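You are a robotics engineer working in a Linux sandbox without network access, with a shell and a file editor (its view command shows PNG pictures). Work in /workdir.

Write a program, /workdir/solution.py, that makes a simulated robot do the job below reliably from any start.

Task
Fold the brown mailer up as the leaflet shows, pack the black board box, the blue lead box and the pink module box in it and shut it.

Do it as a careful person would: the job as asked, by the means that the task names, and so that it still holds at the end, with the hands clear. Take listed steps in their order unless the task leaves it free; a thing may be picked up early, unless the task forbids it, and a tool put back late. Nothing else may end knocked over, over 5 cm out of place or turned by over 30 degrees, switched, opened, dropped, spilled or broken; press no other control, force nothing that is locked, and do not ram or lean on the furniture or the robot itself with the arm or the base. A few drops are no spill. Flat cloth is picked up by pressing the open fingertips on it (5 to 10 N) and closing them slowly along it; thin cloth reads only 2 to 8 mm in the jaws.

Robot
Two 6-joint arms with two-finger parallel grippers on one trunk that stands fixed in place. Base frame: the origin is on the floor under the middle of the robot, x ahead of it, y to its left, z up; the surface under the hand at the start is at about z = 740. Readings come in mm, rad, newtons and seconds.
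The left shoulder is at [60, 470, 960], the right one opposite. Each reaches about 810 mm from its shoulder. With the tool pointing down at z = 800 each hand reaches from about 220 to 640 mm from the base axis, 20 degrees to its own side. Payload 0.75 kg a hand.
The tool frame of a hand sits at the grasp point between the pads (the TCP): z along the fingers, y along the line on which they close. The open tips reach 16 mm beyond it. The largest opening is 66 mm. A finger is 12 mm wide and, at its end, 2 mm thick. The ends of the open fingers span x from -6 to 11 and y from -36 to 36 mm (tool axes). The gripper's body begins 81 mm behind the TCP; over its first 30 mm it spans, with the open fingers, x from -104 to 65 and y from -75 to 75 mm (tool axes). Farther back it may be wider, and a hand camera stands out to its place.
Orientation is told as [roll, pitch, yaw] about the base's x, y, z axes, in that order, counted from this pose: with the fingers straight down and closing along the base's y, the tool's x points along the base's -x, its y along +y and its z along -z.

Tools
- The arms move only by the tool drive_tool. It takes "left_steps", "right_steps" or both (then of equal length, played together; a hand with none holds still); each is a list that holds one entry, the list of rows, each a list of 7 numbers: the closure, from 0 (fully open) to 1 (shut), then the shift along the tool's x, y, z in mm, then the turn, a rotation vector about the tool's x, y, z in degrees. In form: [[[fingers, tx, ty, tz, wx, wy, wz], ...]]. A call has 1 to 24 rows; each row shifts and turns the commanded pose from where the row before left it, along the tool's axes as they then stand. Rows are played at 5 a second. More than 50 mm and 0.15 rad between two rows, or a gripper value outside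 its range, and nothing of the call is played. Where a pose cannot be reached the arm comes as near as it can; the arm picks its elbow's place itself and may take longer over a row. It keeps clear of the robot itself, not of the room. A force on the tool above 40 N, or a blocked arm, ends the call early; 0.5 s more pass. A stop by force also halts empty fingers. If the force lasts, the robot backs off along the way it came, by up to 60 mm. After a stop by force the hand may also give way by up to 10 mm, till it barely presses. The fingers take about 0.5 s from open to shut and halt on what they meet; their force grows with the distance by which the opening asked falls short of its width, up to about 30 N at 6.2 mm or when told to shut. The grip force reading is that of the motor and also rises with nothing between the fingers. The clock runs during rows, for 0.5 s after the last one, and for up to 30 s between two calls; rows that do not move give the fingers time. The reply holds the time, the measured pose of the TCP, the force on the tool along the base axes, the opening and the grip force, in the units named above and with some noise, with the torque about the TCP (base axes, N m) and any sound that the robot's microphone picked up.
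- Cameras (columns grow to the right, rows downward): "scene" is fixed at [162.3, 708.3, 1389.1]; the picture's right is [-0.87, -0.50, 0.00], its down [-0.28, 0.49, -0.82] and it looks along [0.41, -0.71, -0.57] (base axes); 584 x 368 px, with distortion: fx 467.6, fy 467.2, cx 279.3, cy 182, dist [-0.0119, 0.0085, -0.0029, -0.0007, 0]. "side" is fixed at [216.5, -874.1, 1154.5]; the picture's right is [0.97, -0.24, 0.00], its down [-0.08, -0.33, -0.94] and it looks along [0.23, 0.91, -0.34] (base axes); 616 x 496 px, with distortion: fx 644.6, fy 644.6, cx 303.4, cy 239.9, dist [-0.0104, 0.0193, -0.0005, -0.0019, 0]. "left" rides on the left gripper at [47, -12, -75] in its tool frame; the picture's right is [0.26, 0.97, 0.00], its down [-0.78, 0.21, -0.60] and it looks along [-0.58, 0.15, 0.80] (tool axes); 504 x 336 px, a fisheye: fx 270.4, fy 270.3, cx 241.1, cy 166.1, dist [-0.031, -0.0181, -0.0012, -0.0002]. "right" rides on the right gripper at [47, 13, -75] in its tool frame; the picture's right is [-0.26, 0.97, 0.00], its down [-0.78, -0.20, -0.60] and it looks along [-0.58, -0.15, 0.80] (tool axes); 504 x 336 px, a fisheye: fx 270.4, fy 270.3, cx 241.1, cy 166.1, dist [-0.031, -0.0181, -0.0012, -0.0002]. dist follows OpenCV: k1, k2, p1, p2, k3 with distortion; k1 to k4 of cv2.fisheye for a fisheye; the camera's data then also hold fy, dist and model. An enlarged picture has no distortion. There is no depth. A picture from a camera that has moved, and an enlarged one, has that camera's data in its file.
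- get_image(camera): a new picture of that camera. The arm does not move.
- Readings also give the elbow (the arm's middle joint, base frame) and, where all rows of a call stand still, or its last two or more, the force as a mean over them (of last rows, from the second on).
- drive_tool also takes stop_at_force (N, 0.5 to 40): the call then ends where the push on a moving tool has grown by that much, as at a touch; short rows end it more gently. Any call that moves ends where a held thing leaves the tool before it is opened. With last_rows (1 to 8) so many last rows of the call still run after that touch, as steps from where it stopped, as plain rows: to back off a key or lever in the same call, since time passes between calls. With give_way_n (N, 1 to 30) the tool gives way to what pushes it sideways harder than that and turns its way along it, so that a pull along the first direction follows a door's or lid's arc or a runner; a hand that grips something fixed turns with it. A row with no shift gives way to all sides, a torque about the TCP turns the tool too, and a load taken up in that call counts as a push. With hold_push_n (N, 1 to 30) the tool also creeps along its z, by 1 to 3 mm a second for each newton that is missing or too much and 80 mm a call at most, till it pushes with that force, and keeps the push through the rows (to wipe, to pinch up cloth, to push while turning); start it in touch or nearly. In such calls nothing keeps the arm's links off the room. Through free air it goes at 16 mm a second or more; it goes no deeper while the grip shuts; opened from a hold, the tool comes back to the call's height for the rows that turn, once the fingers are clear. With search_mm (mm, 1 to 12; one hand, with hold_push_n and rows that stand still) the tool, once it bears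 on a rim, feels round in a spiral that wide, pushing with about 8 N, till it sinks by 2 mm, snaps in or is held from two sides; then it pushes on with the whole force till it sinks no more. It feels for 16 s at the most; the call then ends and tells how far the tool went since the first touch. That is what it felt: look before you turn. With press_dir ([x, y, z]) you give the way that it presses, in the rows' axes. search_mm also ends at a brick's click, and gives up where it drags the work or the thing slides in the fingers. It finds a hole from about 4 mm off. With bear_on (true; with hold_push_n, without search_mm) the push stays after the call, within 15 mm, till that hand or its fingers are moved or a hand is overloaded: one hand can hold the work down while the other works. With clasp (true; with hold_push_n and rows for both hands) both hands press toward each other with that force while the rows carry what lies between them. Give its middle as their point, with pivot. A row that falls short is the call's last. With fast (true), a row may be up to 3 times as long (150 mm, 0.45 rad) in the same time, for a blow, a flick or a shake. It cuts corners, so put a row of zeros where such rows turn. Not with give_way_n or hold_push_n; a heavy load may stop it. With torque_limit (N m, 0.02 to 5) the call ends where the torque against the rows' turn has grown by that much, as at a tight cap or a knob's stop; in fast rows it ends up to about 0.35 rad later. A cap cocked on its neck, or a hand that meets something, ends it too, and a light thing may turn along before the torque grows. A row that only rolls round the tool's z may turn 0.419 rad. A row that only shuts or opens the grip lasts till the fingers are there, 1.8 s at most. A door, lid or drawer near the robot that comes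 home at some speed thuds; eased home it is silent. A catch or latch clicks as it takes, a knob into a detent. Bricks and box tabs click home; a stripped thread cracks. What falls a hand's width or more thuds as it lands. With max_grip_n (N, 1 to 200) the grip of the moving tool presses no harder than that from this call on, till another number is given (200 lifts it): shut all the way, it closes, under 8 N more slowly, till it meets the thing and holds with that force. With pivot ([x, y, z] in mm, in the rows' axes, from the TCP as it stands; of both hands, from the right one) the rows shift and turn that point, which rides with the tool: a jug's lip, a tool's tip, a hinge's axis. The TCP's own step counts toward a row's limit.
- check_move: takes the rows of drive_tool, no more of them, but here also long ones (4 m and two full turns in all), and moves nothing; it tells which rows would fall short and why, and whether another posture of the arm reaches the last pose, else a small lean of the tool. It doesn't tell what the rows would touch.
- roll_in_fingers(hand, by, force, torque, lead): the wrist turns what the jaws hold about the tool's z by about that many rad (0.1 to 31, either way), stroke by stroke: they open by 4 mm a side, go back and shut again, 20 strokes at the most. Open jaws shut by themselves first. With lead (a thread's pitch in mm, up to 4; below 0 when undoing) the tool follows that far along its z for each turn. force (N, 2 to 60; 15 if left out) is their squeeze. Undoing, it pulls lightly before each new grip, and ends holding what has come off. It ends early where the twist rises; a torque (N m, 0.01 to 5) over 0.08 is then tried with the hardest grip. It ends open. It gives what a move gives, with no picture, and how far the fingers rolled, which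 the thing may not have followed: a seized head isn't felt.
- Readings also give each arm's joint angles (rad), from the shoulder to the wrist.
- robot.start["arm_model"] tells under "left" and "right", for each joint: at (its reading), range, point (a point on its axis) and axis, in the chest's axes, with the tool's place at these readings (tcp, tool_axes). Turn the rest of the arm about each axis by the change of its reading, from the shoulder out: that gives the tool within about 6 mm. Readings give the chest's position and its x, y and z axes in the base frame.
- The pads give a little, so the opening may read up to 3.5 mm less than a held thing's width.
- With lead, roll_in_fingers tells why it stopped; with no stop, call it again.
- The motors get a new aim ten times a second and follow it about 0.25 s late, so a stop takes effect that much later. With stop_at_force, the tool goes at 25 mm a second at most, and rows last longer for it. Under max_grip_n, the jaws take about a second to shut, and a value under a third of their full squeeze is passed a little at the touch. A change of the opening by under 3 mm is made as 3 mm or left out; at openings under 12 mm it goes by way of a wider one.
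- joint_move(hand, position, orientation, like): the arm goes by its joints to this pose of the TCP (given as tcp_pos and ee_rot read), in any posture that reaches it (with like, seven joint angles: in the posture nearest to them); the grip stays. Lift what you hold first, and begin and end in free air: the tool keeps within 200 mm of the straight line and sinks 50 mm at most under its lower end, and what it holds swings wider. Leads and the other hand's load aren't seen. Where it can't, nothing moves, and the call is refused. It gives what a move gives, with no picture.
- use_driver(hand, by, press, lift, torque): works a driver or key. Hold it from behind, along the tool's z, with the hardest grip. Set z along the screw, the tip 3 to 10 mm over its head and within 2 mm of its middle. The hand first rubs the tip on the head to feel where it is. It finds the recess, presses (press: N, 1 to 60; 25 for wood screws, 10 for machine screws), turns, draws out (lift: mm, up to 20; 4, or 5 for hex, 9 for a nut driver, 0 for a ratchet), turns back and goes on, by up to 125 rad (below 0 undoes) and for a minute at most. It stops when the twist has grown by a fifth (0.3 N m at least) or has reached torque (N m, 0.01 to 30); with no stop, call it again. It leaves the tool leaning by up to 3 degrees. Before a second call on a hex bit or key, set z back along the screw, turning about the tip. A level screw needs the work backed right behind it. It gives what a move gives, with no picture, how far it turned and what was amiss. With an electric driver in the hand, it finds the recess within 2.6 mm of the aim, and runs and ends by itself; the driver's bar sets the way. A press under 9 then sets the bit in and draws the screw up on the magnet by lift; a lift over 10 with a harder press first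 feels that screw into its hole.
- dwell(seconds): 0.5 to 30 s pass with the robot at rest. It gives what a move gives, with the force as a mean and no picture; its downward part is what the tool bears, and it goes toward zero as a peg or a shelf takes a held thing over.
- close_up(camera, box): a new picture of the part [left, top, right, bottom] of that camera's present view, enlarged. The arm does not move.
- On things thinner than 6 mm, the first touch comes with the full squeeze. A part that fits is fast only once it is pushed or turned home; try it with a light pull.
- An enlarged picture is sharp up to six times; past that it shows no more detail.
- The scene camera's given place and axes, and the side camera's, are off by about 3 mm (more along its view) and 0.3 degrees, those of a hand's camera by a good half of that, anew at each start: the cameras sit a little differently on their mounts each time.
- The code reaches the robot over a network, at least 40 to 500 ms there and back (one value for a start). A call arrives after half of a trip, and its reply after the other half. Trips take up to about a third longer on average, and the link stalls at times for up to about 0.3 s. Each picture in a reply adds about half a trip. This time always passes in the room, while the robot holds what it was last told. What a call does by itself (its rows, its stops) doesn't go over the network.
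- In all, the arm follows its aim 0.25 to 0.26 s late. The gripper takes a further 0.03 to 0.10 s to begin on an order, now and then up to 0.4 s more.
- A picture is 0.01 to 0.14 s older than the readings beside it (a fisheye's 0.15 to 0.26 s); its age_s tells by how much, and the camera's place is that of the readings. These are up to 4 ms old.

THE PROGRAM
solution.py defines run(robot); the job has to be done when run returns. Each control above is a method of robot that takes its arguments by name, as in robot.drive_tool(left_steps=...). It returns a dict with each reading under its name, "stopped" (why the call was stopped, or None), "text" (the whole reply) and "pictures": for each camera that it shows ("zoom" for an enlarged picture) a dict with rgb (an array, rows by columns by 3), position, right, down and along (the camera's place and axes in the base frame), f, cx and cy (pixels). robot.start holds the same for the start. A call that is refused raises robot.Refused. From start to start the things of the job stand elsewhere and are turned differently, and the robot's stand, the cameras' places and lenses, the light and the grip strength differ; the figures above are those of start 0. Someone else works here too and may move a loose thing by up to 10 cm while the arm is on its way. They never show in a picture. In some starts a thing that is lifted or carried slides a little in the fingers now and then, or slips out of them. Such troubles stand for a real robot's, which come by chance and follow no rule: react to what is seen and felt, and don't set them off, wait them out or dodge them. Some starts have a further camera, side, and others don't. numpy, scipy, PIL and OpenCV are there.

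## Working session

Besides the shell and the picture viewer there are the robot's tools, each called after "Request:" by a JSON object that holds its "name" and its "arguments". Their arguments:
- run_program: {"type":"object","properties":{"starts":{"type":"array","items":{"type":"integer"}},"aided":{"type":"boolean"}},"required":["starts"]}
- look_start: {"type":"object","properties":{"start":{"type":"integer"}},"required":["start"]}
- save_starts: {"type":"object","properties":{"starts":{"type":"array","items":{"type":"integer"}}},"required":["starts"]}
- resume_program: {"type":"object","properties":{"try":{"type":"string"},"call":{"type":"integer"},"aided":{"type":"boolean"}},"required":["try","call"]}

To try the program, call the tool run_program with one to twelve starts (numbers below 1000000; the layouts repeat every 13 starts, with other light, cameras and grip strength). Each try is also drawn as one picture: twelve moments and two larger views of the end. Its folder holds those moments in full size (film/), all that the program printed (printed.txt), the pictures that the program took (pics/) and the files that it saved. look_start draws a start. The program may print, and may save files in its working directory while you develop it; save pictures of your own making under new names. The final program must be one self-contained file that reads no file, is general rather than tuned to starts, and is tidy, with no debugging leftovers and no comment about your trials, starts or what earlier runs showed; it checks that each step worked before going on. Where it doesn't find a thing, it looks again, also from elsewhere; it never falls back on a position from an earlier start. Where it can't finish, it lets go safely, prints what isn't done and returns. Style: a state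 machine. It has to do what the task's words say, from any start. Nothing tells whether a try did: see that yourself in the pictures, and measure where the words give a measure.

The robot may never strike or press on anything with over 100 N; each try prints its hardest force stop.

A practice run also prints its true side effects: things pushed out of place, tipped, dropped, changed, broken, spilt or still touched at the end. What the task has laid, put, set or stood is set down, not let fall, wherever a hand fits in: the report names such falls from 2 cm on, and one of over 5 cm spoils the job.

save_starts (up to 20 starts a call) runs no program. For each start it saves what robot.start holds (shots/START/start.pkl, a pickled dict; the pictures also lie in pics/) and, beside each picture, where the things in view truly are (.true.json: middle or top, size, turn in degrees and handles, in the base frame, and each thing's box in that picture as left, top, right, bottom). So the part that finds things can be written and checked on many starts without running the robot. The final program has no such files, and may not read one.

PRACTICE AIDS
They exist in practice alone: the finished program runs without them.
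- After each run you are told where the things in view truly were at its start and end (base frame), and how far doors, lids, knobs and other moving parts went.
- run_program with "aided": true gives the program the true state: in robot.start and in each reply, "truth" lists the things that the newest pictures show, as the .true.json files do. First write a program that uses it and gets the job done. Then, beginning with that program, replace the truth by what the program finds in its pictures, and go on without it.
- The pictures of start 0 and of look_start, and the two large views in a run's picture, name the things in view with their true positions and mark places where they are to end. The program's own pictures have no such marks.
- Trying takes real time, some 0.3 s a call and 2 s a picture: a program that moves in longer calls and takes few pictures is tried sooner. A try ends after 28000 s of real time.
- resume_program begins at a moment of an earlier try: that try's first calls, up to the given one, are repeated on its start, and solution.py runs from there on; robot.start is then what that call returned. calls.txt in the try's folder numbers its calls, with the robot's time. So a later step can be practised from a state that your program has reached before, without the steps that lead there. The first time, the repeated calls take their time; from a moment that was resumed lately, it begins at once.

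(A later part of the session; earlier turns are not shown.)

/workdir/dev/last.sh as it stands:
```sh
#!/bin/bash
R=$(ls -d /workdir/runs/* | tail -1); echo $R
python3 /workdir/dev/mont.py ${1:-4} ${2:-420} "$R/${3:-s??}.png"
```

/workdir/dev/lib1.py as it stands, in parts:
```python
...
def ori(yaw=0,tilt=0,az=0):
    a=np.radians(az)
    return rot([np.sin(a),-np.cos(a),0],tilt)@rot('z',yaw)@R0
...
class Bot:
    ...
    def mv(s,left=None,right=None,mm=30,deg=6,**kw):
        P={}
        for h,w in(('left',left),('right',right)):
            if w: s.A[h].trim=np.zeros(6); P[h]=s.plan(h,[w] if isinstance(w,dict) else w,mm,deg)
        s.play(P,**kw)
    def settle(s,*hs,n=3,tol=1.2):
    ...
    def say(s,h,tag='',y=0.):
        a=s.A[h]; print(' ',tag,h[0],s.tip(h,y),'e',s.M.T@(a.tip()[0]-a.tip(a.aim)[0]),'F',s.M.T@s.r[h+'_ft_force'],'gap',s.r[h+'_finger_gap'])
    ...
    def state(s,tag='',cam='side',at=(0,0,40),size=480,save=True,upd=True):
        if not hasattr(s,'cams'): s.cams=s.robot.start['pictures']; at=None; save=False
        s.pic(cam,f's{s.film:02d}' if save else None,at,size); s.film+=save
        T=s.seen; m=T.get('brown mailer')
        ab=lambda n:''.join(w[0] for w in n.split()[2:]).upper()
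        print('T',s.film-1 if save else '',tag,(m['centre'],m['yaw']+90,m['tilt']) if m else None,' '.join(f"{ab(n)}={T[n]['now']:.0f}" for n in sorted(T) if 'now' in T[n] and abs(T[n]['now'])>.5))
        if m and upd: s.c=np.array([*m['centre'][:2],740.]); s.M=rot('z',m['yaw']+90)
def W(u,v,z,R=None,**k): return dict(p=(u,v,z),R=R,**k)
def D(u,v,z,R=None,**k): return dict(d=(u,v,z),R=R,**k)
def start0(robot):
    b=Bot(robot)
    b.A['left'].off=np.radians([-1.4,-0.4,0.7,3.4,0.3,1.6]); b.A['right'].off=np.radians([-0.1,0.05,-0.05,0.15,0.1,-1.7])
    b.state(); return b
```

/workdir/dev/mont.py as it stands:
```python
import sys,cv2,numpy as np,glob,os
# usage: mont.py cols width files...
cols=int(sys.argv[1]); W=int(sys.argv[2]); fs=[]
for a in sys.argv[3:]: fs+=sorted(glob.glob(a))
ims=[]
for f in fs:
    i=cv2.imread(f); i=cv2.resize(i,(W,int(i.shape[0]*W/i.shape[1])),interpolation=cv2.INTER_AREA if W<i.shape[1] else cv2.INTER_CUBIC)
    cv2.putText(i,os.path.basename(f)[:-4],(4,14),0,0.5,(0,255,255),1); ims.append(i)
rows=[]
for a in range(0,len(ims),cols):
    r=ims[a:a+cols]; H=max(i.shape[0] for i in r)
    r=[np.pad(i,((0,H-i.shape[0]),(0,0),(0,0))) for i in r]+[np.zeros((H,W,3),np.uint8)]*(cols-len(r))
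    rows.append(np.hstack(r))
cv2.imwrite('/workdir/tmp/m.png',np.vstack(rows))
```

Request:
{"name": "run_program", "arguments": {"starts": [0], "aided": true}}

```text
start 0: the program ran to its end; ended at 75 s after 28 calls; force stops 0; side effects: sample mailer is still touched; picture: runs/009_start0/film.png
truly, at the start (base frame, mm): brown mailer middle [376.0, -58.0, 741.0], turned -78.0 degrees; black board box middle [497.0, -342.0, 749.0], turned -174.0 degrees; brown mailer inside top [380.0, -57.0, 743.0], turned -78.0 degrees; blue lead box middle [441.0, 276.0, 750.0], turned 47.0 degrees; pink module box middle [647.0, -234.0, 757.0], turned -85.0 degrees; brown mailer right front ear middle [320.0, -198.0, 741.0], turned to -0.0 degrees (shut 90.0, open 0.0); brown mailer right wall top middle [410.0, -219.0, 741.0], turned to 0.0 degrees (shut 90.0, open 0.0); brown mailer right outer wall middle [404.0, -188.0, 741.0], turned to -0.0 degrees (shut 90.0, open 0.0); brown mailer right inner wall middle [417.0, -251.0, 741.0], turned to 0.0 degrees (shut 90.0, open 0.0); brown mailer right back ear middle [484.0, -163.0, 741.0], turned to 0.0 degrees (shut 90.0, open 0.0); brown mailer left wall top middle [342.0, 103.0, 741.0], turned to 0.0 degrees (shut 90.0, open 0.0); brown mailer left inner wall middle [335.0, 134.0, 741.0], turned to 0.0 degrees (shut 90.0, open 0.0); brown mailer left outer wall middle [349.0, 71.0, 741.0], turned to -0.0 degrees (shut 90.0, open 0.0); brown mailer front wall middle [293.0, -76.0, 741.0], turned to 0.0 degrees (shut 90.0, open 0.0); brown mailer left front ear middle [268.0, 46.0, 741.0], turned to -0.0 degrees (shut 90.0, open 0.0); brown mailer left back ear middle [432.0, 81.0, 741.0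], turned to 0.0 degrees (shut 90.0, open 0.0)
truly, at the end (base frame, mm): brown mailer middle [376.0, -56.0, 741.0], turned -78.0 degrees; black board box middle [497.0, -342.0, 749.0], turned -174.0 degrees; brown mailer inside top [380.0, -56.0, 743.0], turned -78.0 degrees; blue lead box middle [441.0, 276.0, 750.0], turned 47.0 degrees; pink module box middle [647.0, -234.0, 757.0], turned -85.0 degrees; brown mailer right wall top middle [410.0, -218.0, 742.0], turned to -0.1 degrees (shut 90.0, open 0.0); brown mailer right inner wall middle [417.0, -249.0, 742.0], turned to 0.0 degrees (shut 90.0, open 0.0); brown mailer right outer wall middle [403.0, -186.0, 742.0], turned to 0.0 degrees (shut 90.0, open 0.0); brown mailer left outer wall middle [348.0, 73.0, 742.0], turned to 0.1 degrees (shut 90.0, open 0.0); brown mailer left wall top middle [342.0, 105.0, 742.0], turned to -0.0 degrees (shut 90.0, open 0.0); brown mailer right front ear middle [319.0, -196.0, 742.0], turned to -0.0 degrees (shut 90.0, open 0.0); brown mailer left back ear middle [432.0, 83.0, 742.0], turned to 0.0 degrees (shut 90.0, open 0.0); brown mailer left front ear middle [268.0, 48.0, 742.0], turned to 0.0 degrees (shut 90.0, open 0.0); brown mailer right back ear middle [484.0, -161.0, 742.0], turned to -0.0 degrees (shut 90.0, open 0.0); brown mailer back wall middle [460.0, -39.0, 742.0], turned to 0.0 degrees (shut 90.0, open 0.0); brown mailer front wall middle [292.0, -74.0, 742.0], turned to 0.1 degrees (shut 90.0, open 0.0)
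truly, parts that move: brown mailer right front ear turns from 90 (shut) to 0 (open) degrees: -0 at the start, -0 to -0 on the way, -0 at the end; brown mailer right wall top turns from 90 (shut) to 0 (open) degrees: 0 at the start, -0.1 to 0.2 on the way, -0.1 at the end; brown mailer right outer wall turns from 90 (shut) to 0 (open) degrees: -0 at the start, -0 to 0.3 on the way, 0 at the end; brown mailer right inner wall turns from 90 (shut) to 0 (open) degrees: 0 at the start, 0 to 0.3 on the way, 0 at the end; brown mailer right back ear turns from 90 (shut) to 0 (open) degrees: 0 at the start, 0 to 0 on the way, -0 at the end; brown mailer left wall top turns from 90 (shut) to 0 (open) degrees: 0 at the start, 0 to 0 on the way, -0 at the end; brown mailer left inner wall turns from 90 (shut) to 0 (open) degrees: 0 at the start, 0 to 0 on the way, -0 at the end; brown mailer left outer wall turns from 90 (shut) to 0 (open) degrees: -0 at the start, -0 to 0.1 on the way, 0.1 at the end
T   ([376.0, -58.0, 741.0], 12.0, 0) 
   l [-0.2 69.1 21. ] e [-0.2 -0.9  1. ] F [ 0.9 -4.5 -2.5] gap 0.0
   r [  -8.3 -237.6   19.4] e [-0.3  0.4 -0.6] F [ 3.8  0.1 -2.2] gap 0.0
   l [-0.2 70.9  3. ] e [-0.2  0.9  0. ] F [ 0.8 -3.  16.7] gap 0.0
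   r [  -5.6 -238.9    1. ] e [ 2.4 -0.9  1. ] F [-2.  -2.1  5.9] gap 0.0
   r [  -2.7 -224.7    2.5] e [5.3 0.3 2.5] F [  1.3 -12.3   0.1] gap 0.0
T 0  ([376.0, -57.0, 741.0], 12.0, 0) 
   r [ -12.3 -197.3   18. ] e [-4.3 24.7  3. ] F [ 2.1 -0.2 -3. ] gap 0.0
T 1  ([375.0, -57.0, 741.0], 12.0, 0) 
   r [  -8.6 -226.8   12.5] e [-0.6  3.2  0.5] F [-0.2  0.6  1. ] gap 0.0
T 2  ([375.0, -57.0, 741.0], 12.0, 0) 
   r [  -8.  -182.2   25.3] e [0.  2.8 0.3] F [ 1.4 -0.5 -1.9] gap 0.0
T 3  ([376.0, -56.0, 741.0], 12.0, 0) 
T  rel ([376.0, -56.0, 741.0], 12.0, 0) 
   r [  -7.8 -109.7   44.7] e [ 0.2  0.3 -0.3] F [-0.1 -0.6 -2. ] gap 0.0
T 4  ([376.0, -56.0, 741.0], 12.0, 0) 
T 5 rel ([376.0, -56.0, 741.0], 12.0, 0) 
T  20s ([376.0, -56.0, 741.0], 12.0, 0) 
   r [ -6.5 -73.7  40.8] e [1.5 1.3 0.8] F [-3.6 -0.8  1.4] gap 0.0
T 6  ([376.0, -56.0, 741.0], 12.0, 0) 
T  rel ([376.0, -56.0, 741.0], 12.0, 0) 
T 7 20s ([376.0, -56.0, 741.0], 12.0, 0)
```

```bash
cd /workdir; dev/last.sh; head -8 $(ls -d runs/* | tail -1)/printed.txt
```

```text
/workdir/runs/009_start0
T   ([376.0, -58.0, 741.0], 12.0, 0) 
   l [-0.2 69.1 21. ] e [-0.2 -0.9  1. ] F [ 0.9 -4.5 -2.5] gap 0.0
   r [  -8.3 -237.6   19.4] e [-0.3  0.4 -0.6] F [ 3.8  0.1 -2.2] gap 0.0
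   l [-0.2 70.9  3. ] e [-0.2  0.9  0. ] F [ 0.8 -3.  16.7] gap 0.0
   r [  -5.6 -238.9    1. ] e [ 2.4 -0.9  1. ] F [-2.  -2.1  5.9] gap 0.0
   r [  -2.7 -224.7    2.5] e [5.3 0.3 2.5] F [  1.3 -12.3   0.1] gap 0.0
T 0  ([376.0, -57.0, 741.0], 12.0, 0) 
   r [ -12.3 -197.3   18. ] e [-4.3 24.7  3. ] F [ 2.1 -0.2 -3. ] gap 0.0
```

View /workdir/tmp/m.png

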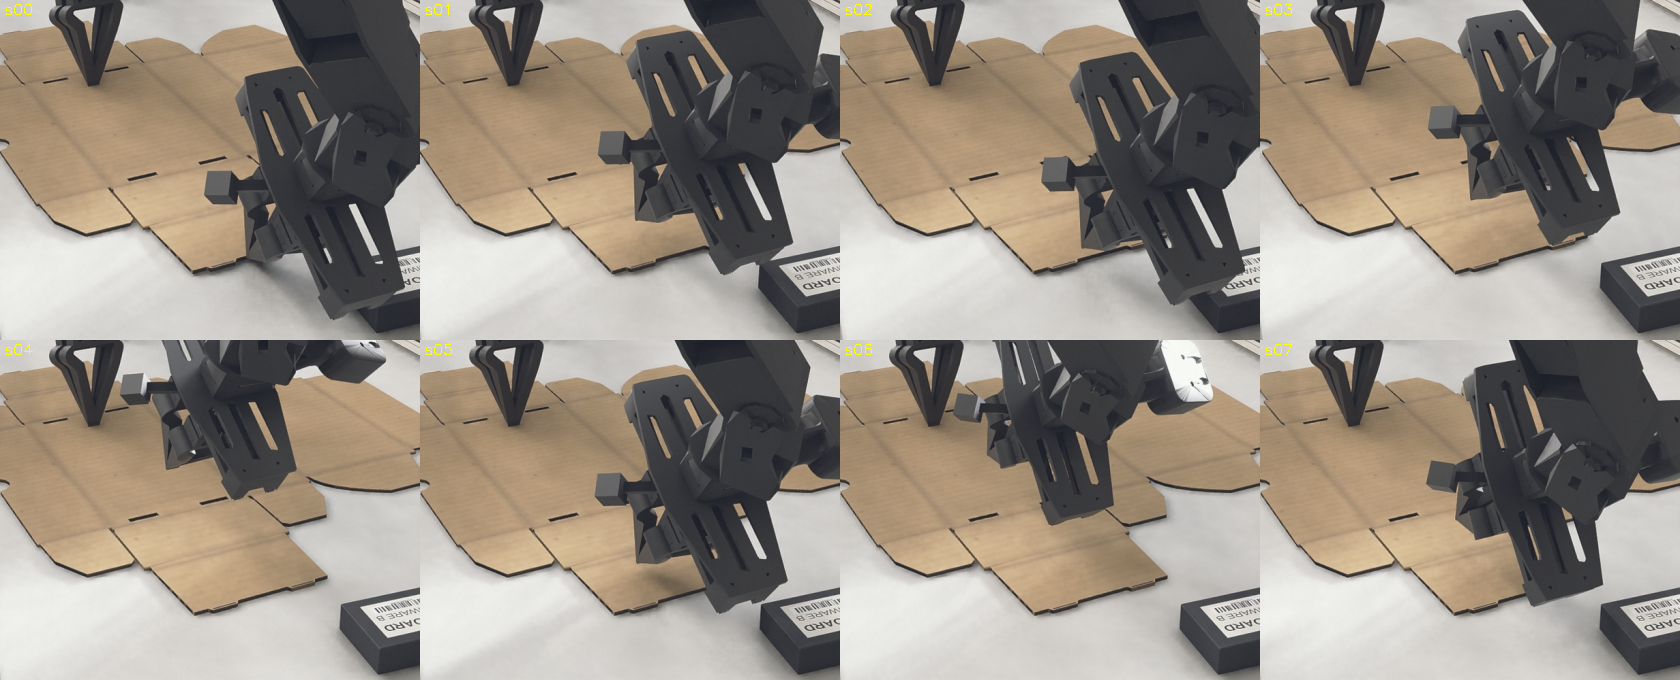

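```bash
cd /workdir; cat dev/kin.py dev/lib1.py > solution.py; cat >> solution.py <<'E'
def run(robot):
    b=start0(robot); y=-33
    def st(t='',**k): b.say('right',t,y); b.state(at=(0,-150,30),size=300,upd=False,**k)
    b.mv(left=W(0,70,20,ori(0,20,-90),g=1),right=W(-8,-238,20,ori(0,40,90),g=0,y=y)); b.settle('left','right')
    b.mv(left=[W(0,70,3,mm=6),D(0,0,0,f=(0,0,-15),n=2)],right=W(-8,-236,0,mm=6,f=(0,0,-2),y=y)); b.say('right','',y)
    b.mv(right=W(-8,-225,0,mm=3,f=(0,4,-2),y=y)); st()
    b.mv(right=W(-8,-223,12,mm=3,f=(0,3,0),y=y)); st()
    b.mv(right=W(-8,-214,28,mm=3,f=(0,2,0),y=y)); st()
    b.mv(right=[D(0,0,0,f=(0,0,0)),W(-8,-235,20,y=y)]); st('rel')
    b.mv(right=[W(-8,-235,2,y=y),W(-8,-205,2,mm=5,y=y),W(-8,-185,25,mm=5,y=y)]); st()
    b.mv(right=[W(-8,-215,4,y=y)]); st('rel',save=False)
    b.mv(right=[W(-8,-190,6,y=y),W(-8,-140,30,mm=5,y=y),W(-8,-110,45,mm=5,y=y)]); st()
    b.mv(right=[W(-8,-190,10,y=y)]); st('rel')
    robot.dwell(seconds=20); b.state('20s',save=False)
E
```

```text
(no output)
```

Request:
{"name": "run_program", "arguments": {"starts": [0], "aided": true}}

```text
start 0: the program ran to its end; ended at 49 s after 23 calls; force stops 0; side effects: sample mailer is still touched; picture: runs/010_start0/film.png
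truly, at the start (base frame, mm): brown mailer middle [376.0, -58.0, 741.0], turned -78.0 degrees; black board box middle [497.0, -342.0, 749.0], turned -174.0 degrees; brown mailer inside top [380.0, -57.0, 743.0], turned -78.0 degrees; blue lead box middle [441.0, 276.0, 750.0], turned 47.0 degrees; pink module box middle [647.0, -234.0, 757.0], turned -85.0 degrees; brown mailer right front ear middle [320.0, -198.0, 741.0], turned to -0.0 degrees (shut 90.0, open 0.0); brown mailer right wall top middle [410.0, -219.0, 741.0], turned to 0.0 degrees (shut 90.0, open 0.0); brown mailer right outer wall middle [404.0, -188.0, 741.0], turned to -0.0 degrees (shut 90.0, open 0.0); brown mailer right inner wall middle [417.0, -251.0, 741.0], turned to 0.0 degrees (shut 90.0, open 0.0); brown mailer right back ear middle [484.0, -163.0, 741.0], turned to 0.0 degrees (shut 90.0, open 0.0); brown mailer left wall top middle [342.0, 103.0, 741.0], turned to 0.0 degrees (shut 90.0, open 0.0); brown mailer left inner wall middle [335.0, 134.0, 741.0], turned to 0.0 degrees (shut 90.0, open 0.0); brown mailer left outer wall middle [349.0, 71.0, 741.0], turned to -0.0 degrees (shut 90.0, open 0.0); brown mailer front wall middle [293.0, -76.0, 741.0], turned to 0.0 degrees (shut 90.0, open 0.0); brown mailer left front ear middle [268.0, 46.0, 741.0], turned to -0.0 degrees (shut 90.0, open 0.0); brown mailer left back ear middle [432.0, 81.0, 741.0], turned to 0.0 degrees (shut 90.0, open 0.0)
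truly, at the end (base frame, mm): brown mailer middle [377.0, -55.0, 741.0], turned -77.0 degrees; black board box middle [497.0, -342.0, 749.0], turned -174.0 degrees; brown mailer inside top [381.0, -54.0, 743.0], turned -77.0 degrees; blue lead box middle [441.0, 276.0, 750.0], turned 47.0 degrees; pink module box middle [647.0, -234.0, 757.0], turned -85.0 degrees; brown mailer right wall top middle [414.0, -216.0, 742.0], turned to -0.0 degrees (shut 90.0, open 0.0); brown mailer right inner wall middle [421.0, -247.0, 742.0], turned to 0.0 degrees (shut 90.0, open 0.0); brown mailer left outer wall middle [348.0, 74.0, 742.0], turned to 0.1 degrees (shut 90.0, open 0.0); brown mailer right outer wall middle [407.0, -184.0, 742.0], turned to 0.0 degrees (shut 90.0, open 0.0); brown mailer left wall top middle [341.0, 106.0, 742.0], turned to -0.0 degrees (shut 90.0, open 0.0); brown mailer right front ear middle [323.0, -196.0, 742.0], turned to -0.0 degrees (shut 90.0, open 0.0); brown mailer left back ear middle [432.0, 85.0, 742.0], turned to 0.0 degrees (shut 90.0, open 0.0); brown mailer left front ear middle [267.0, 48.0, 742.0], turned to 0.0 degrees (shut 90.0, open 0.0); brown mailer back wall middle [461.0, -36.0, 742.0], turned to 0.0 degrees (shut 90.0, open 0.0); brown mailer front wall middle [294.0, -74.0, 742.0], turned to 0.1 degrees (shut 90.0, open 0.0); brown mailer right back ear middle [487.0, -158.0, 742.0], turned to -0.0 degrees (shut 90.0, open 0.0)
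truly, parts that move: brown mailer right front ear turns from 90 (shut) to 0 (open) degrees: -0 at the start, -0 to -0 on the way, -0 at the end; brown mailer right wall top turns from 90 (shut) to 0 (open) degrees: 0 at the start, 0 to 10.3 on the way, -0 at the end; brown mailer right outer wall turns from 90 (shut) to 0 (open) degrees: -0 at the start, -0 to 1.2 on the way, 0 at the end; brown mailer right inner wall turns from 90 (shut) to 0 (open) degrees: 0 at the start, 0 to 12 on the way, 0 at the end; brown mailer right back ear turns from 90 (shut) to 0 (open) degrees: 0 at the start, 0 to 0 on the way, -0 at the end; brown mailer left wall top turns from 90 (shut) to 0 (open) degrees: 0 at the start, 0 to 0 on the way, -0 at the end; brown mailer left inner wall turns from 90 (shut) to 0 (open) degrees: 0 at the start, 0 to 0 on the way, -0 at the end; brown mailer left outer wall turns from 90 (shut) to 0 (open) degrees: -0 at the start, -0 to 0.2 on the way, 0.1 at the end
T   ([376.0, -58.0, 741.0], 12.0, 0) 
   r [  -9.4 -236.4    1.5] e [-1.6 -0.3  1.4] F [-8.  -4.4 13.6] gap 65.3
   r [  -6.1 -224.6    1.3] e [2.2 0.3 1.5] F [ -2.5 -10.2   3.2] gap 66.0
T 0  ([376.0, -57.0, 741.0], 12.0, 0) 
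   r [  -6.2 -223.1   12.7] e [ 2.2 -0.3  1. ] F [ 1.8 -8.  -1.9] gap 66.0
T 1  ([376.0, -57.0, 741.0], 12.0, 0) RIW=4 ROW=1 RWT=4
   r [ -10.5 -203.3   29.4] e [-2.5 10.3  1.9] F [ 2.  -0.2 -2.7] gap 66.0
T 2  ([376.0, -57.0, 741.0], 12.0, 0) 
  rel r [  -6.3 -233.3   20.6] e [1.6 1.6 0.7] F [0.4 0.5 0.6] gap 66.0
T 3  ([376.0, -57.0, 741.0], 12.0, 0) 
   r [   3.  -218.6   23.5] e [ 12.4 -33.2  -2. ] F [ -2.  -16.3   2. ] gap 66.0
T 4  ([378.0, -55.0, 741.0], 13.0, 0) RIW=12 RWT=10
  rel r [  -5.9 -216.8    4.3] e [ 2.1 -1.8  0.3] F [ 0.5 -0.3  2.7] gap 66.0
T   ([377.0, -55.0, 741.0], 13.0, 0) 
   r [  -8.1 -109.6   44.3] e [-0.2  0.3 -0.6] F [-0.4 -1.4 -1.7] gap 66.0
T 5  ([377.0, -55.0, 741.0], 13.0, 0) 
  rel r [  -4.7 -188.9   10.5] e [3.3 1.  0.7] F [ 0.3 -0.1  1. ] gap 66.0
T 6  ([377.0, -55.0, 741.0], 13.0, 0) 
T  20s ([377.0, -55.0, 741.0], 13.0, 0)
```

```bash
cd /workdir; dev/last.sh
```

```text
/workdir/runs/010_start0
```

View /workdir/tmp/m.png

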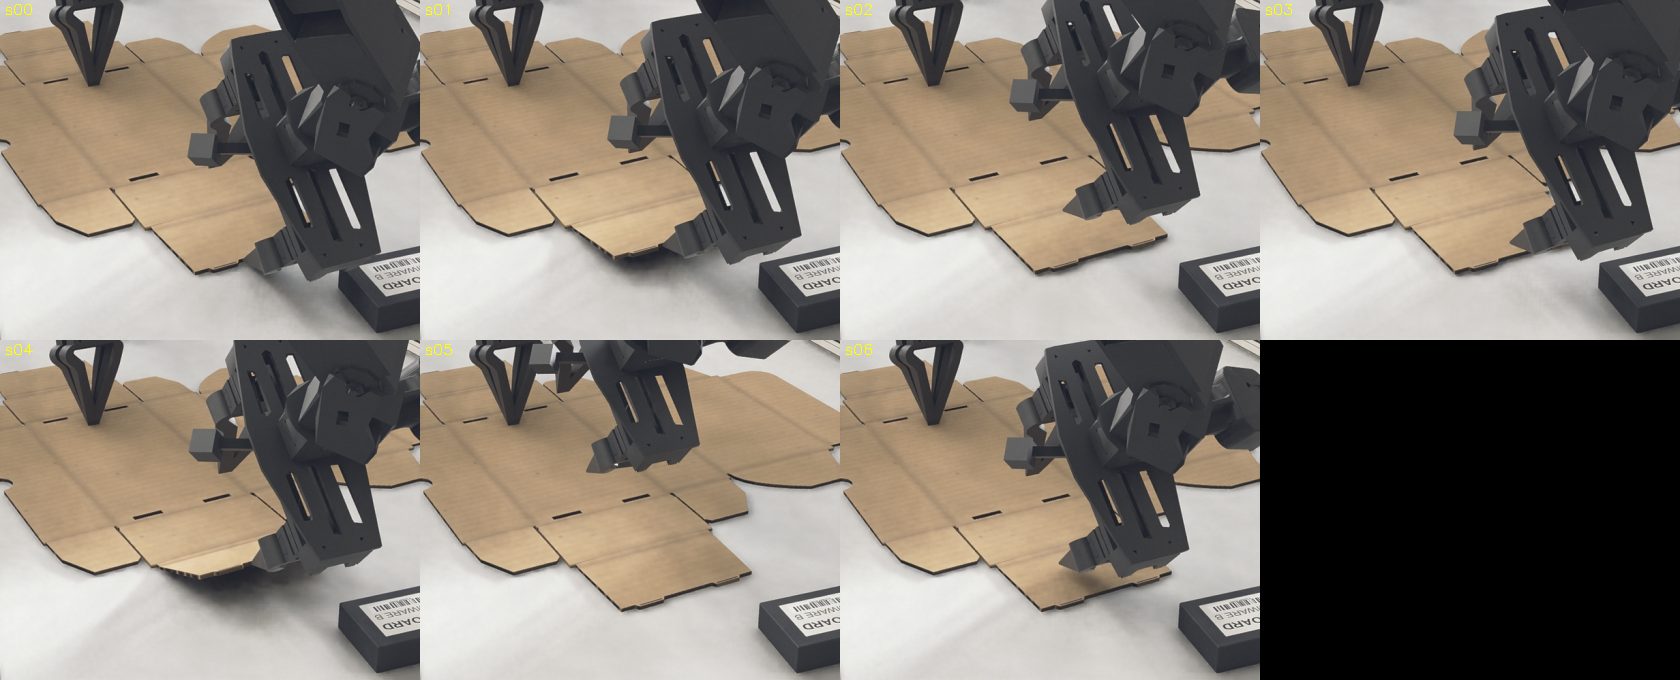

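```bash
cd /workdir; cat dev/kin.py dev/lib1.py > solution.py; cat >> solution.py <<'E'
def run(robot):
    b=start0(robot); y=-33
    def st(t='',**k): b.say('right',t,y); b.state(at=(0,-150,30),size=300,upd=False,**k)
    b.mv(left=W(0,70,20,ori(0,20,-90),g=1),right=W(-80,-166,20,ori(0,25,90),g=0,y=y)); b.settle('left','right')
    b.mv(left=[W(0,70,3,mm=6),D(0,0,0,f=(0,0,-18),n=2)])
    def arc(u,hv,L,a0,a1,F=7,t0=25):
        return [W(u,hv-L*np.cos(np.radians(a)),1.5+L*np.sin(np.radians(a)),ori(0,t0-0.4*a,90),f=(0,F*np.cos(np.radians(a)),-F*np.sin(np.radians(a))),y=y) for a in np.arange(a0+4,a1+1,4)]
    for u,hv,L in ((-80,-100,53),(-3,-164.7,60)):
        b.mv(right=[W(u,hv-L-12,70,ori(0,25,90),y=y),W(u,hv-L-10,12,y=y)]); b.settle('right')
        b.mv(right=W(u,hv-L-10,0.5,mm=6,f=(0,0,-1),y=y)); b.say('right','',y)
        b.mv(right=W(u,hv-L,0.5,mm=3,f=(0,6,-1),y=y)); st(save=False)
        b.mv(right=arc(u,hv,L,0,32)); st(save=False)
        b.mv(right=arc(u,hv,L,32,64)); st()
        b.mv(right=arc(u,hv,L,64,88)); st()
        b.mv(right=[D(0,0,15,f=(0,0,0),mm=5),D(0,-20,20)]); st('rel')
        robot.dwell(seconds=20); st('20s')
E
```

```text
(no output)
```

Request:
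{"name": "run_program", "arguments": {"starts": [0], "aided": true}}

```text
start 0: the program ran to its end; ended at 84 s after 39 calls; force stops 0; side effects: sample mailer is still touched; picture: runs/011_start0/film.png
truly, at the start (base frame, mm): brown mailer middle [376.0, -58.0, 741.0], turned -78.0 degrees; black board box middle [497.0, -342.0, 749.0], turned -174.0 degrees; brown mailer inside top [380.0, -57.0, 743.0], turned -78.0 degrees; blue lead box middle [441.0, 276.0, 750.0], turned 47.0 degrees; pink module box middle [647.0, -234.0, 757.0], turned -85.0 degrees; brown mailer right front ear middle [320.0, -198.0, 741.0], turned to -0.0 degrees (shut 90.0, open 0.0); brown mailer right wall top middle [410.0, -219.0, 741.0], turned to 0.0 degrees (shut 90.0, open 0.0); brown mailer right outer wall middle [404.0, -188.0, 741.0], turned to -0.0 degrees (shut 90.0, open 0.0); brown mailer right inner wall middle [417.0, -251.0, 741.0], turned to 0.0 degrees (shut 90.0, open 0.0); brown mailer right back ear middle [484.0, -163.0, 741.0], turned to 0.0 degrees (shut 90.0, open 0.0); brown mailer left wall top middle [342.0, 103.0, 741.0], turned to 0.0 degrees (shut 90.0, open 0.0); brown mailer left inner wall middle [335.0, 134.0, 741.0], turned to 0.0 degrees (shut 90.0, open 0.0); brown mailer left outer wall middle [349.0, 71.0, 741.0], turned to -0.0 degrees (shut 90.0, open 0.0); brown mailer front wall middle [293.0, -76.0, 741.0], turned to 0.0 degrees (shut 90.0, open 0.0); brown mailer left front ear middle [268.0, 46.0, 741.0], turned to -0.0 degrees (shut 90.0, open 0.0); brown mailer left back ear middle [432.0, 81.0, 741.0], turned to 0.0 degrees (shut 90.0, open 0.0)
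truly, at the end (base frame, mm): brown mailer middle [375.0, -56.0, 741.0], turned -79.0 degrees; black board box middle [497.0, -342.0, 749.0], turned -174.0 degrees; brown mailer inside top [379.0, -55.0, 743.0], turned -79.0 degrees; blue lead box middle [441.0, 276.0, 750.0], turned 47.0 degrees; pink module box middle [647.0, -234.0, 757.0], turned -85.0 degrees; brown mailer left outer wall middle [350.0, 74.0, 742.0], turned to 0.0 degrees (shut 90.0, open 0.0); brown mailer left wall top middle [344.0, 106.0, 742.0], turned to -0.0 degrees (shut 90.0, open 0.0); brown mailer right inner wall middle [412.0, -243.0, 759.0], turned to 37.4 degrees (shut 90.0, open 0.0); brown mailer left front ear middle [269.0, 51.0, 742.0], turned to 0.1 degrees (shut 90.0, open 0.0); brown mailer left back ear middle [434.0, 83.0, 742.0], turned to 0.0 degrees (shut 90.0, open 0.0); brown mailer right wall top middle [407.0, -217.0, 742.0], turned to -0.3 degrees (shut 90.0, open 0.0); brown mailer right outer wall middle [401.0, -186.0, 742.0], turned to 0.0 degrees (shut 90.0, open 0.0); brown mailer front wall middle [292.0, -72.0, 742.0], turned to 0.0 degrees (shut 90.0, open 0.0); brown mailer back wall middle [459.0, -39.0, 742.0], turned to 0.0 degrees (shut 90.0, open 0.0); brown mailer left inner wall middle [338.0, 137.0, 742.0], turned to -0.0 degrees (shut 90.0, open 0.0); brown mailer right front ear middle [315.0, -188.0, 758.0], turned to 41.1 degrees (shut 90.0, open 0.0)
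truly, parts that move: brown mailer right front ear turns from 90 (shut) to 0 (open) degrees: -0 at the start, -0.1 to 83.4 on the way, 41.1 at the end; brown mailer right wall top turns from 90 (shut) to 0 (open) degrees: 0 at the start, -0.8 to 13.9 on the way, -0.3 at the end; brown mailer right outer wall turns from 90 (shut) to 0 (open) degrees: -0 at the start, -0.1 to 1 on the way, 0 at the end; brown mailer right inner wall turns from 90 (shut) to 0 (open) degrees: 0 at the start, -0.9 to 76.8 on the way, 37.4 at the end; brown mailer right back ear turns from 90 (shut) to 0 (open) degrees: 0 at the start, 0 to 0 on the way, 0 at the end; brown mailer left wall top turns from 90 (shut) to 0 (open) degrees: 0 at the start, 0 to 0 on the way, -0 at the end; brown mailer left inner wall turns from 90 (shut) to 0 (open) degrees: 0 at the start, 0 to 0 on the way, -0 at the end; brown mailer left outer wall turns from 90 (shut) to 0 (open) degrees: -0 at the start, -0 to 0.1 on the way, 0 at the end
T   ([376.0, -58.0, 741.0], 12.0, 0) 
   r [ -81.  -163.7    0.6] e [-1.  -0.7  0.1] F [-3.8 -2.8  9.6] gap 65.8
   r [ -80.4 -151.9    0.9] e [0.5 0.9 0.8] F [ -5.2 -16.3   8.3] gap 66.0
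T   ([376.0, -57.0, 741.0], 12.0, 0) 
   r [ -83.7 -140.4   29.3] e [-2.5  4.3  0.5] F [ -1.2 -10.6   3. ] gap 66.0
T   ([374.0, -56.0, 741.0], 11.0, 0) RFE=33
   r [ -84.1 -119.9   47.2] e [-3.5  3.4 -1.5] F [-3.1 -6.4  8. ] gap 66.0
T 0  ([374.0, -56.0, 741.0], 11.0, 0) RFE=63
   r [ -83.6 -102.8   52.3] e [-3.2 -1.  -2.3] F [-5.2 -3.6  8.9] gap 66.0
T 1  ([374.0, -56.0, 741.0], 11.0, 0) RFE=83
  rel r [ -78.  -121.5   88.6] e [ 2.2  0.4 -0.9] F [ 2.8  3.3 -1.9] gap 66.0
T 2  ([374.0, -56.0, 741.0], 11.0, 0) RFE=41
  20s r [ -78.  -121.5   88.6] e [ 2.2  0.4 -0.9] F [ 2.8  3.3 -1.9] gap 66.0
T 3  ([374.0, -56.0, 741.0], 11.0, 0) RFE=41
   r [  -2.1 -235.2    0.8] e [ 0.9 -0.4  0.3] F [-0.5 -1.1  4.3] gap 66.0
   r [  -2.  -221.8    1.1] e [2.  2.5 1.3] F [ -2.2 -14.5   1.7] gap 66.0
T   ([375.0, -56.0, 741.0], 11.0, 0) RIW=-1 ROW=1 RWT=-1
   r [  -1.8 -210.9   36. ] e [2.6 4.4 3.9] F [  0.2 -12.3   4.7] gap 66.0
T   ([375.0, -55.0, 741.0], 11.0, 0) RFE=41 RIW=24 RWT=14
   r [  -2.2 -184.3   54.6] e [1.3 6.7 0.1] F [ 1.5 -5.   5.7] gap 66.0
T 4  ([375.0, -55.0, 741.0], 11.0, 0) RFE=41 RIW=61 RWT=10
   r [  -3.8 -169.1   57.4] e [-0.3 -2.3 -3.9] F [-0.8 -3.3  4.5] gap 66.0
T 5  ([375.0, -55.0, 741.0], 11.0, 0) RFE=41 RIW=77 RWT=9
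  rel r [  -1.8 -185.6   96.2] e [ 1.3  1.2 -0.4] F [ 4.2  1.9 -0.6] gap 66.0
T 6  ([375.0, -55.0, 741.0], 11.0, 0) RFE=41 RIW=38
  20s r [  -1.8 -185.6   96.2] e [ 1.3  1.2 -0.4] F [ 4.2  1.9 -0.6] gap 66.0
T 7  ([375.0, -56.0, 741.0], 11.0, 0) RFE=41 RIW=37
```

```bash
cd /workdir; dev/last.sh; head -12 $(ls -d runs/* | tail -1)/printed.txt
```

```text
/workdir/runs/011_start0
T   ([376.0, -58.0, 741.0], 12.0, 0) 
   r [ -81.  -163.7    0.6] e [-1.  -0.7  0.1] F [-3.8 -2.8  9.6] gap 65.8
   r [ -80.4 -151.9    0.9] e [0.5 0.9 0.8] F [ -5.2 -16.3   8.3] gap 66.0
T   ([376.0, -57.0, 741.0], 12.0, 0) 
   r [ -83.7 -140.4   29.3] e [-2.5  4.3  0.5] F [ -1.2 -10.6   3. ] gap 66.0
T   ([374.0, -56.0, 741.0], 11.0, 0) RFE=33
   r [ -84.1 -119.9   47.2] e [-3.5  3.4 -1.5] F [-3.1 -6.4  8. ] gap 66.0
T 0  ([374.0, -56.0, 741.0], 11.0, 0) RFE=63
   r [ -83.6 -102.8   52.3] e [-3.2 -1.  -2.3] F [-5.2 -3.6  8.9] gap 66.0
T 1  ([374.0, -56.0, 741.0], 11.0, 0) RFE=83
  rel r [ -78.  -121.5   88.6] e [ 2.2  0.4 -0.9] F [ 2.8  3.3 -1.9] gap 66.0
T 2  ([374.0, -56.0, 741.0], 11.0, 0) RFE=41
```

View /workdir/tmp/m.png

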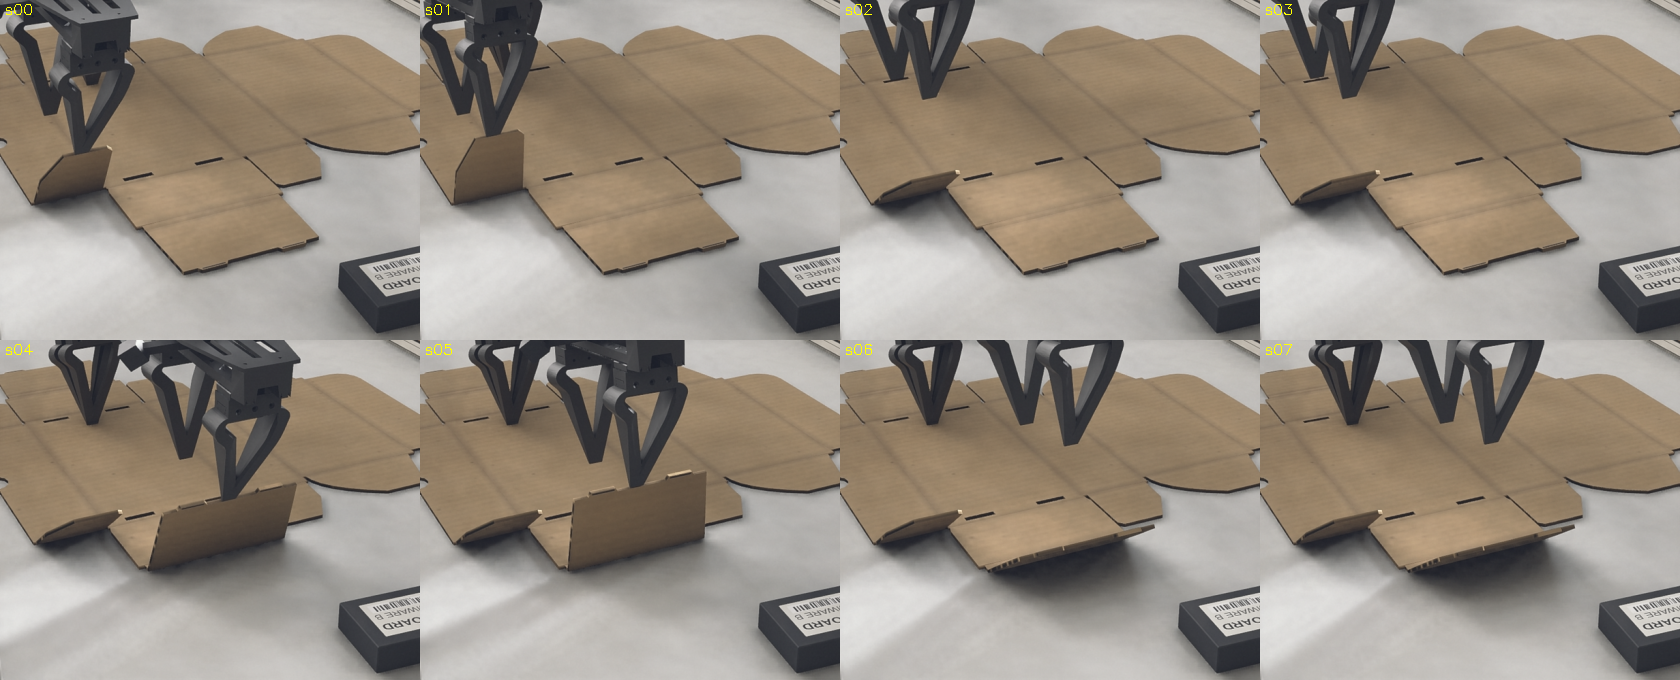

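```bash
cd /workdir; python3 - <<'E'
s=open('dev/lib1.py').read()
s=s.replace("""def start0(robot):
    b=Bot(robot)
""","""class Counter:
    def __init__(s,robot,n=0): s._r=robot; s.n=n; s.start=robot.start; s.Refused=robot.Refused
    def __getattr__(s,k):
        def f(**kw):
            r=getattr(s._r,k)(**kw); s.n+=1; return r
        return f
def mark(b,tag):
    r=b.robot; b.robot=None
    pickle.dump((r.n,b),open(f'mark_{tag}.pk','wb')); b.robot=r; print('MARK',tag,r.n)
def start0(robot):
    if RESUME:
        import base64,zlib,io
        class U(pickle.Unpickler):
            def find_class(s,m,n): return globals()[n] if n in('Bot','Arm','Kin') else super().find_class(m,n)
        n,b=U(io.BytesIO(zlib.decompress(base64.b64decode(RESUME)))).load(); b.robot=Counter(robot,n); b.film=0; return b
    b=Bot(Counter(robot))
""")
s=s.replace("s.cams=s.robot.start['pictures'];","s.cams={k:dict(v,rgb=np.zeros(v['rgb'].shape,'u1')) for k,v in s.robot.start['pictures'].items()};")
s=s.replace("""    r=b.robot; b.robot=None
    pickle.dump((r.n,b),open(f'mark_{tag}.pk','wb')); b.robot=r; print('MARK',tag,r.n)""","""    r=b.robot; st={k:v for k,v in vars(b).items() if k not in('robot','A')}
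    st['r']={k:v for k,v in b.r.items() if k!='pictures'}
    A={h:dict(vars(a),k=vars(a.k)) for h,a in b.A.items()}
    pickle.dump((r.n,st,A),open(f'mark_{tag}.pk','wb')); print('MARK',tag,r.n)""")
s=s.replace("""        import base64,zlib,io
        class U(pickle.Unpickler):
            def find_class(s,m,n): return globals()[n] if n in('Bot','Arm','Kin') else super().find_class(m,n)
        n,b=U(io.BytesIO(zlib.decompress(base64.b64decode(RESUME)))).load(); b.robot=Counter(robot,n); b.film=0; return b
""","""        import base64,zlib
        n,st,A=pickle.loads(zlib.decompress(base64.b64decode(RESUME)))
        def mk(c,d): o=c.__new__(c); vars(o).update(d); return o
        b=mk(Bot,st); b.A={h:mk(Arm,dict(a,k=mk(Kin,a['k']))) for h,a in A.items()}; b.robot=Counter(robot,n); b.film=0; return b
""")
open('dev/lib1.py','w').write(s)
E
cat > dev/mk.py <<'E'
#!/usr/bin/env python3
# mk.py [run mark] < experiment
import sys,glob,base64,zlib,pickle
src=open('/workdir/dev/kin.py').read()+open('/workdir/dev/lib1.py').read()
res=''
if len(sys.argv)>2:
    f=glob.glob(f'/workdir/runs/{sys.argv[1]}*/mark_{sys.argv[2]}.pk')[0]; raw=open(f,'rb').read()
    res=base64.b64encode(zlib.compress(raw)).decode(); print(f.split('/')[-2],'call',pickle.loads(raw)[0])
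open('/workdir/solution.py','w').write(src+f'RESUME={res!r}\n'+sys.stdin.read())
E
chmod +x dev/mk.py; dev/mk.py <<'E'
def run(robot):
    b=start0(robot); y=-33
    def st(t='',**k): b.say('right',t,y); b.state(at=(0,-120,30),size=300,upd=False,**k)
    b.mv(left=W(0,80,20,ori(0,30,-90),g=1),right=W(-80,-166,20,ori(0,25,90),g=0,y=y)); b.settle('left','right')
    b.mv(left=[W(0,80,3,mm=6),D(0,0,0,f=(0,0,-18),n=2)])
    def arc(u,hv,L,a0,a1,F=7,t0=25):
        return [W(u,hv-L*np.cos(np.radians(a)),1.5+L*np.sin(np.radians(a)),ori(0,t0-0.4*a,90),f=(0,F*np.cos(np.radians(a)),-F*np.sin(np.radians(a))),y=y) for a in np.arange(a0+4,a1+1,4)]
    for u,hv,L in ((-80,-100,53),(-3,-164.7,60)):
        b.mv(right=[W(u,hv-L-12,70,ori(0,25,90),y=y,g=0),W(u,hv-L-10,12,y=y)]); b.settle('right')
        b.mv(right=W(u,hv-L-10,0.5,mm=6,f=(0,0,-1),y=y))
        b.mv(right=W(u,hv-L,0.5,mm=3,f=(0,6,-1),y=y))
        b.mv(right=arc(u,hv,L,0,64)); b.state(save=False,upd=False)
        b.mv(right=[D(0,0,15,f=(0,0,0),mm=5),D(0,-20,20)]); b.state('rel',save=False,upd=False)
    mark(b,'a'); y=0
    b.mv(right=[W(-80,-170,70,ori(0,45,90),g=1),W(-80,-165,8),W(-80,-135,8)])
    for a in (100,125,150,170):
        b.mv(right=[W(-80,-100-35*np.cos(np.radians(t-8)),2+35*np.sin(np.radians(t-8)),ori(0,np.interp(t,[60,150],[60,0]),90)) for t in range(40,a+1,10)]); st(a)
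        b.mv(right=[W(-80,-100-35*np.cos(np.radians(t-8)),2+35*np.sin(np.radians(t-8)),ori(0,np.interp(t,[60,150],[60,0]),90)) for t in range(a,30,-10)]); b.state('rel',save=False,upd=False)
    b.mv(right=[W(-80,-170,70),W(0,-240,70,ori(0,45,90)),W(0,-235,8),W(0,-200,8)])
    b.mv(right=[W(0,-170,8,mm=5)]); st()
    b.mv(right=[W(0,-150,12,mm=5)]); st()
    b.mv(right=[W(0,-130,30,mm=5)]); st()
    b.mv(right=[W(0,-100,40,mm=5)]); st()
    b.mv(right=[W(0,-75,35,mm=5)]); st()
    b.mv(right=[W(0,-130,30),W(0,-200,8)]); st('rel')
E
```

```text
(no output)
```

Request:
{"name": "run_program", "arguments": {"starts": [0], "aided": true}}

```text
start 0: the program ran to its end; ended at 91 s after 53 calls; force stops 0; side effects: sample mailer is still touched; picture: runs/012_start0/film.png
truly, at the start (base frame, mm): brown mailer middle [376.0, -58.0, 741.0], turned -78.0 degrees; black board box middle [497.0, -342.0, 749.0], turned -174.0 degrees; brown mailer inside top [380.0, -57.0, 743.0], turned -78.0 degrees; blue lead box middle [441.0, 276.0, 750.0], turned 47.0 degrees; pink module box middle [647.0, -234.0, 757.0], turned -85.0 degrees; brown mailer right front ear middle [320.0, -198.0, 741.0], turned to -0.0 degrees (shut 90.0, open 0.0); brown mailer right wall top middle [410.0, -219.0, 741.0], turned to 0.0 degrees (shut 90.0, open 0.0); brown mailer right outer wall middle [404.0, -188.0, 741.0], turned to -0.0 degrees (shut 90.0, open 0.0); brown mailer right inner wall middle [417.0, -251.0, 741.0], turned to 0.0 degrees (shut 90.0, open 0.0); brown mailer right back ear middle [484.0, -163.0, 741.0], turned to 0.0 degrees (shut 90.0, open 0.0); brown mailer left wall top middle [342.0, 103.0, 741.0], turned to 0.0 degrees (shut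 90.0, open 0.0); brown mailer left inner wall middle [335.0, 134.0, 741.0], turned to 0.0 degrees (shut 90.0, open 0.0); brown mailer left outer wall middle [349.0, 71.0, 741.0], turned to -0.0 degrees (shut 90.0, open 0.0); brown mailer front wall middle [293.0, -76.0, 741.0], turned to 0.0 degrees (shut 90.0, open 0.0); brown mailer left front ear middle [268.0, 46.0, 741.0], turned to -0.0 degrees (shut 90.0, open 0.0); brown mailer left back ear middle [432.0, 81.0, 741.0], turned to 0.0 degrees (shut 90.0, open 0.0)
truly, at the end (base frame, mm): brown mailer middle [382.0, -53.0, 741.0], turned -76.0 degrees; black board box middle [497.0, -342.0, 749.0], turned -174.0 degrees; brown mailer inside top [386.0, -52.0, 743.0], turned -76.0 degrees; blue lead box middle [441.0, 276.0, 750.0], turned 47.0 degrees; pink module box middle [647.0, -234.0, 757.0], turned -85.0 degrees; brown mailer left outer wall middle [349.0, 76.0, 742.0], turned to 0.1 degrees (shut 90.0, open 0.0); brown mailer left wall top middle [341.0, 107.0, 742.0], turned to -0.0 degrees (shut 90.0, open 0.0); brown mailer right wall top middle [414.0, -180.0, 796.0], turned to 1.0 degrees (shut 90.0, open 0.0); brown mailer left back ear middle [432.0, 89.0, 742.0], turned to 0.1 degrees (shut 90.0, open 0.0); brown mailer left front ear middle [269.0, 47.0, 742.0], turned to 0.1 degrees (shut 90.0, open 0.0); brown mailer right outer wall middle [411.0, -166.0, 768.0], turned to 63.1 degrees (shut 90.0, open 0.0); brown mailer right inner wall middle [414.0, -180.0, 828.0], turned to 28.5 degrees (shut 90.0, open 0.0); brown mailer left inner wall middle [333.0, 138.0, 742.0], turned to -0.0 degrees (shut 90.0, open 0.0); brown mailer back wall middle [465.0, -31.0, 742.0], turned to 0.0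 degrees (shut 90.0, open 0.0); brown mailer front wall middle [299.0, -74.0, 742.0], turned to 0.1 degrees (shut 90.0, open 0.0); brown mailer right front ear middle [326.0, -173.0, 766.0], turned to 84.4 degrees (shut 90.0, open 0.0)
truly, parts that move: brown mailer right front ear turns from 90 (shut) to 0 (open) degrees: -0 at the start, -0.1 to 159.9 on the way, 84.4 at the end; brown mailer right wall top turns from 90 (shut) to 0 (open) degrees: 0 at the start, -0.2 to 8.9 on the way, 1 at the end; brown mailer right outer wall turns from 90 (shut) to 0 (open) degrees: -0 at the start, -0.1 to 125.2 on the way, 63.1 at the end; brown mailer right inner wall turns from 90 (shut) to 0 (open) degrees: 0 at the start, 0 to 62.7 on the way, 28.5 at the end; brown mailer right back ear turns from 90 (shut) to 0 (open) degrees: 0 at the start, 0 to 0 on the way, 0 at the end; brown mailer left wall top turns from 90 (shut) to 0 (open) degrees: 0 at the start, 0 to 0 on the way, -0 at the end; brown mailer left inner wall turns from 90 (shut) to 0 (open) degrees: 0 at the start, 0 to 0 on the way, -0 at the end; brown mailer left outer wall turns from 90 (shut) to 0 (open) degrees: -0 at the start, -0 to 0.1 on the way, 0.1 at the end
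T   ([376.0, -58.0, 741.0], 12.0, 0) 
T   ([374.0, -57.0, 741.0], 10.0, 0) RFE=65
T  rel ([374.0, -57.0, 741.0], 10.0, 0) RFE=30
T   ([374.0, -56.0, 741.0], 11.0, 0) RFE=30 RIW=63 RWT=8
T  rel ([374.0, -56.0, 741.0], 11.0, 0) RFE=30 RIW=29
MARK a 23
  100 r [-78.4 -99.1  37.3] e [ 1.6 -0.4  0.4] F [ 0.4 -0.6 -2.5] gap 0.0
T 0  ([375.0, -56.0, 741.0], 11.0, 0) RFE=92 RIW=29
T  rel ([375.0, -56.0, 741.0], 11.0, 0) RFE=47 RIW=29
  125 r [-78.7 -88.6  34.9] e [ 1.3 -1.7  0.4] F [-2.6 -2.3  1.3] gap 0.0
T 1  ([375.0, -56.0, 741.0], 11.0, 0) RFE=109 RIW=29
T  rel ([375.0, -56.0, 741.0], 11.0, 0) RFE=57 RIW=29
  150 r [-79.2 -74.2  24.6] e [ 0.8 -1.8  1. ] F [-2.4 -2.5  1.1] gap 0.0
T 2  ([375.0, -56.0, 741.0], 11.0, 0) RFE=138 RIW=29
T  rel ([375.0, -56.0, 741.0], 11.0, 0) RFE=73 RIW=29
  170 r [-78.4 -67.6  13.7] e [ 1.6 -0.9  0.9] F [-2.6 -2.3  2.1] gap 0.0
T 3  ([375.0, -56.0, 741.0], 11.0, 0) RFE=160 RIW=29
T  rel ([375.0, -57.0, 741.0], 11.0, 0) RFE=85 RIW=29
   r [   3.3 -169.6   13.6] e [3.3 0.4 5.6] F [-1.7 -2.4  0.9] gap 0.0
T 4  ([377.0, -55.0, 741.0], 12.0, 0) RFE=84 RIW=52 ROW=8 RWT=9
   r [   6.7 -167.    12.2] e [  6.7 -17.    0.2] F [-2.5 -9.9 -0.5] gap 0.0
T 5  ([378.0, -55.0, 741.0], 12.0, 0) RFE=84 RIW=51 ROW=10 RWT=9
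   r [  14.4 -158.7   33. ] e [ 14.4 -28.7   3. ] F [ -3.8 -15.9   5.2] gap 0.0
T 6  ([380.0, -53.0, 741.0], 14.0, 0) RFE=84 RIW=34 ROW=31 RWT=6
   r [   5.  -103.9   43.6] e [ 5.  -3.9  3.6] F [-0.6 -2.4 -0.6] gap 0.0
T 7  ([382.0, -53.0, 741.0], 14.0, 0) RFE=84 RIW=29 ROW=90 RWT=1
   r [  3.6 -80.   34.3] e [ 3.6 -5.  -0.7] F [-3.1 -3.4  0.9] gap 0.0
T 8  ([382.0, -53.0, 741.0], 14.0, 0) RFE=84 RIW=29 ROW=125 RWT=1
  rel r [   1.7 -198.1   10.6] e [1.7 1.9 2.6] F [-2.2  0.7  2.2] gap 0.0
T 9  ([382.0, -53.0, 741.0], 14.0, 0) RFE=84 RIW=28 ROW=63 RWT=1
```

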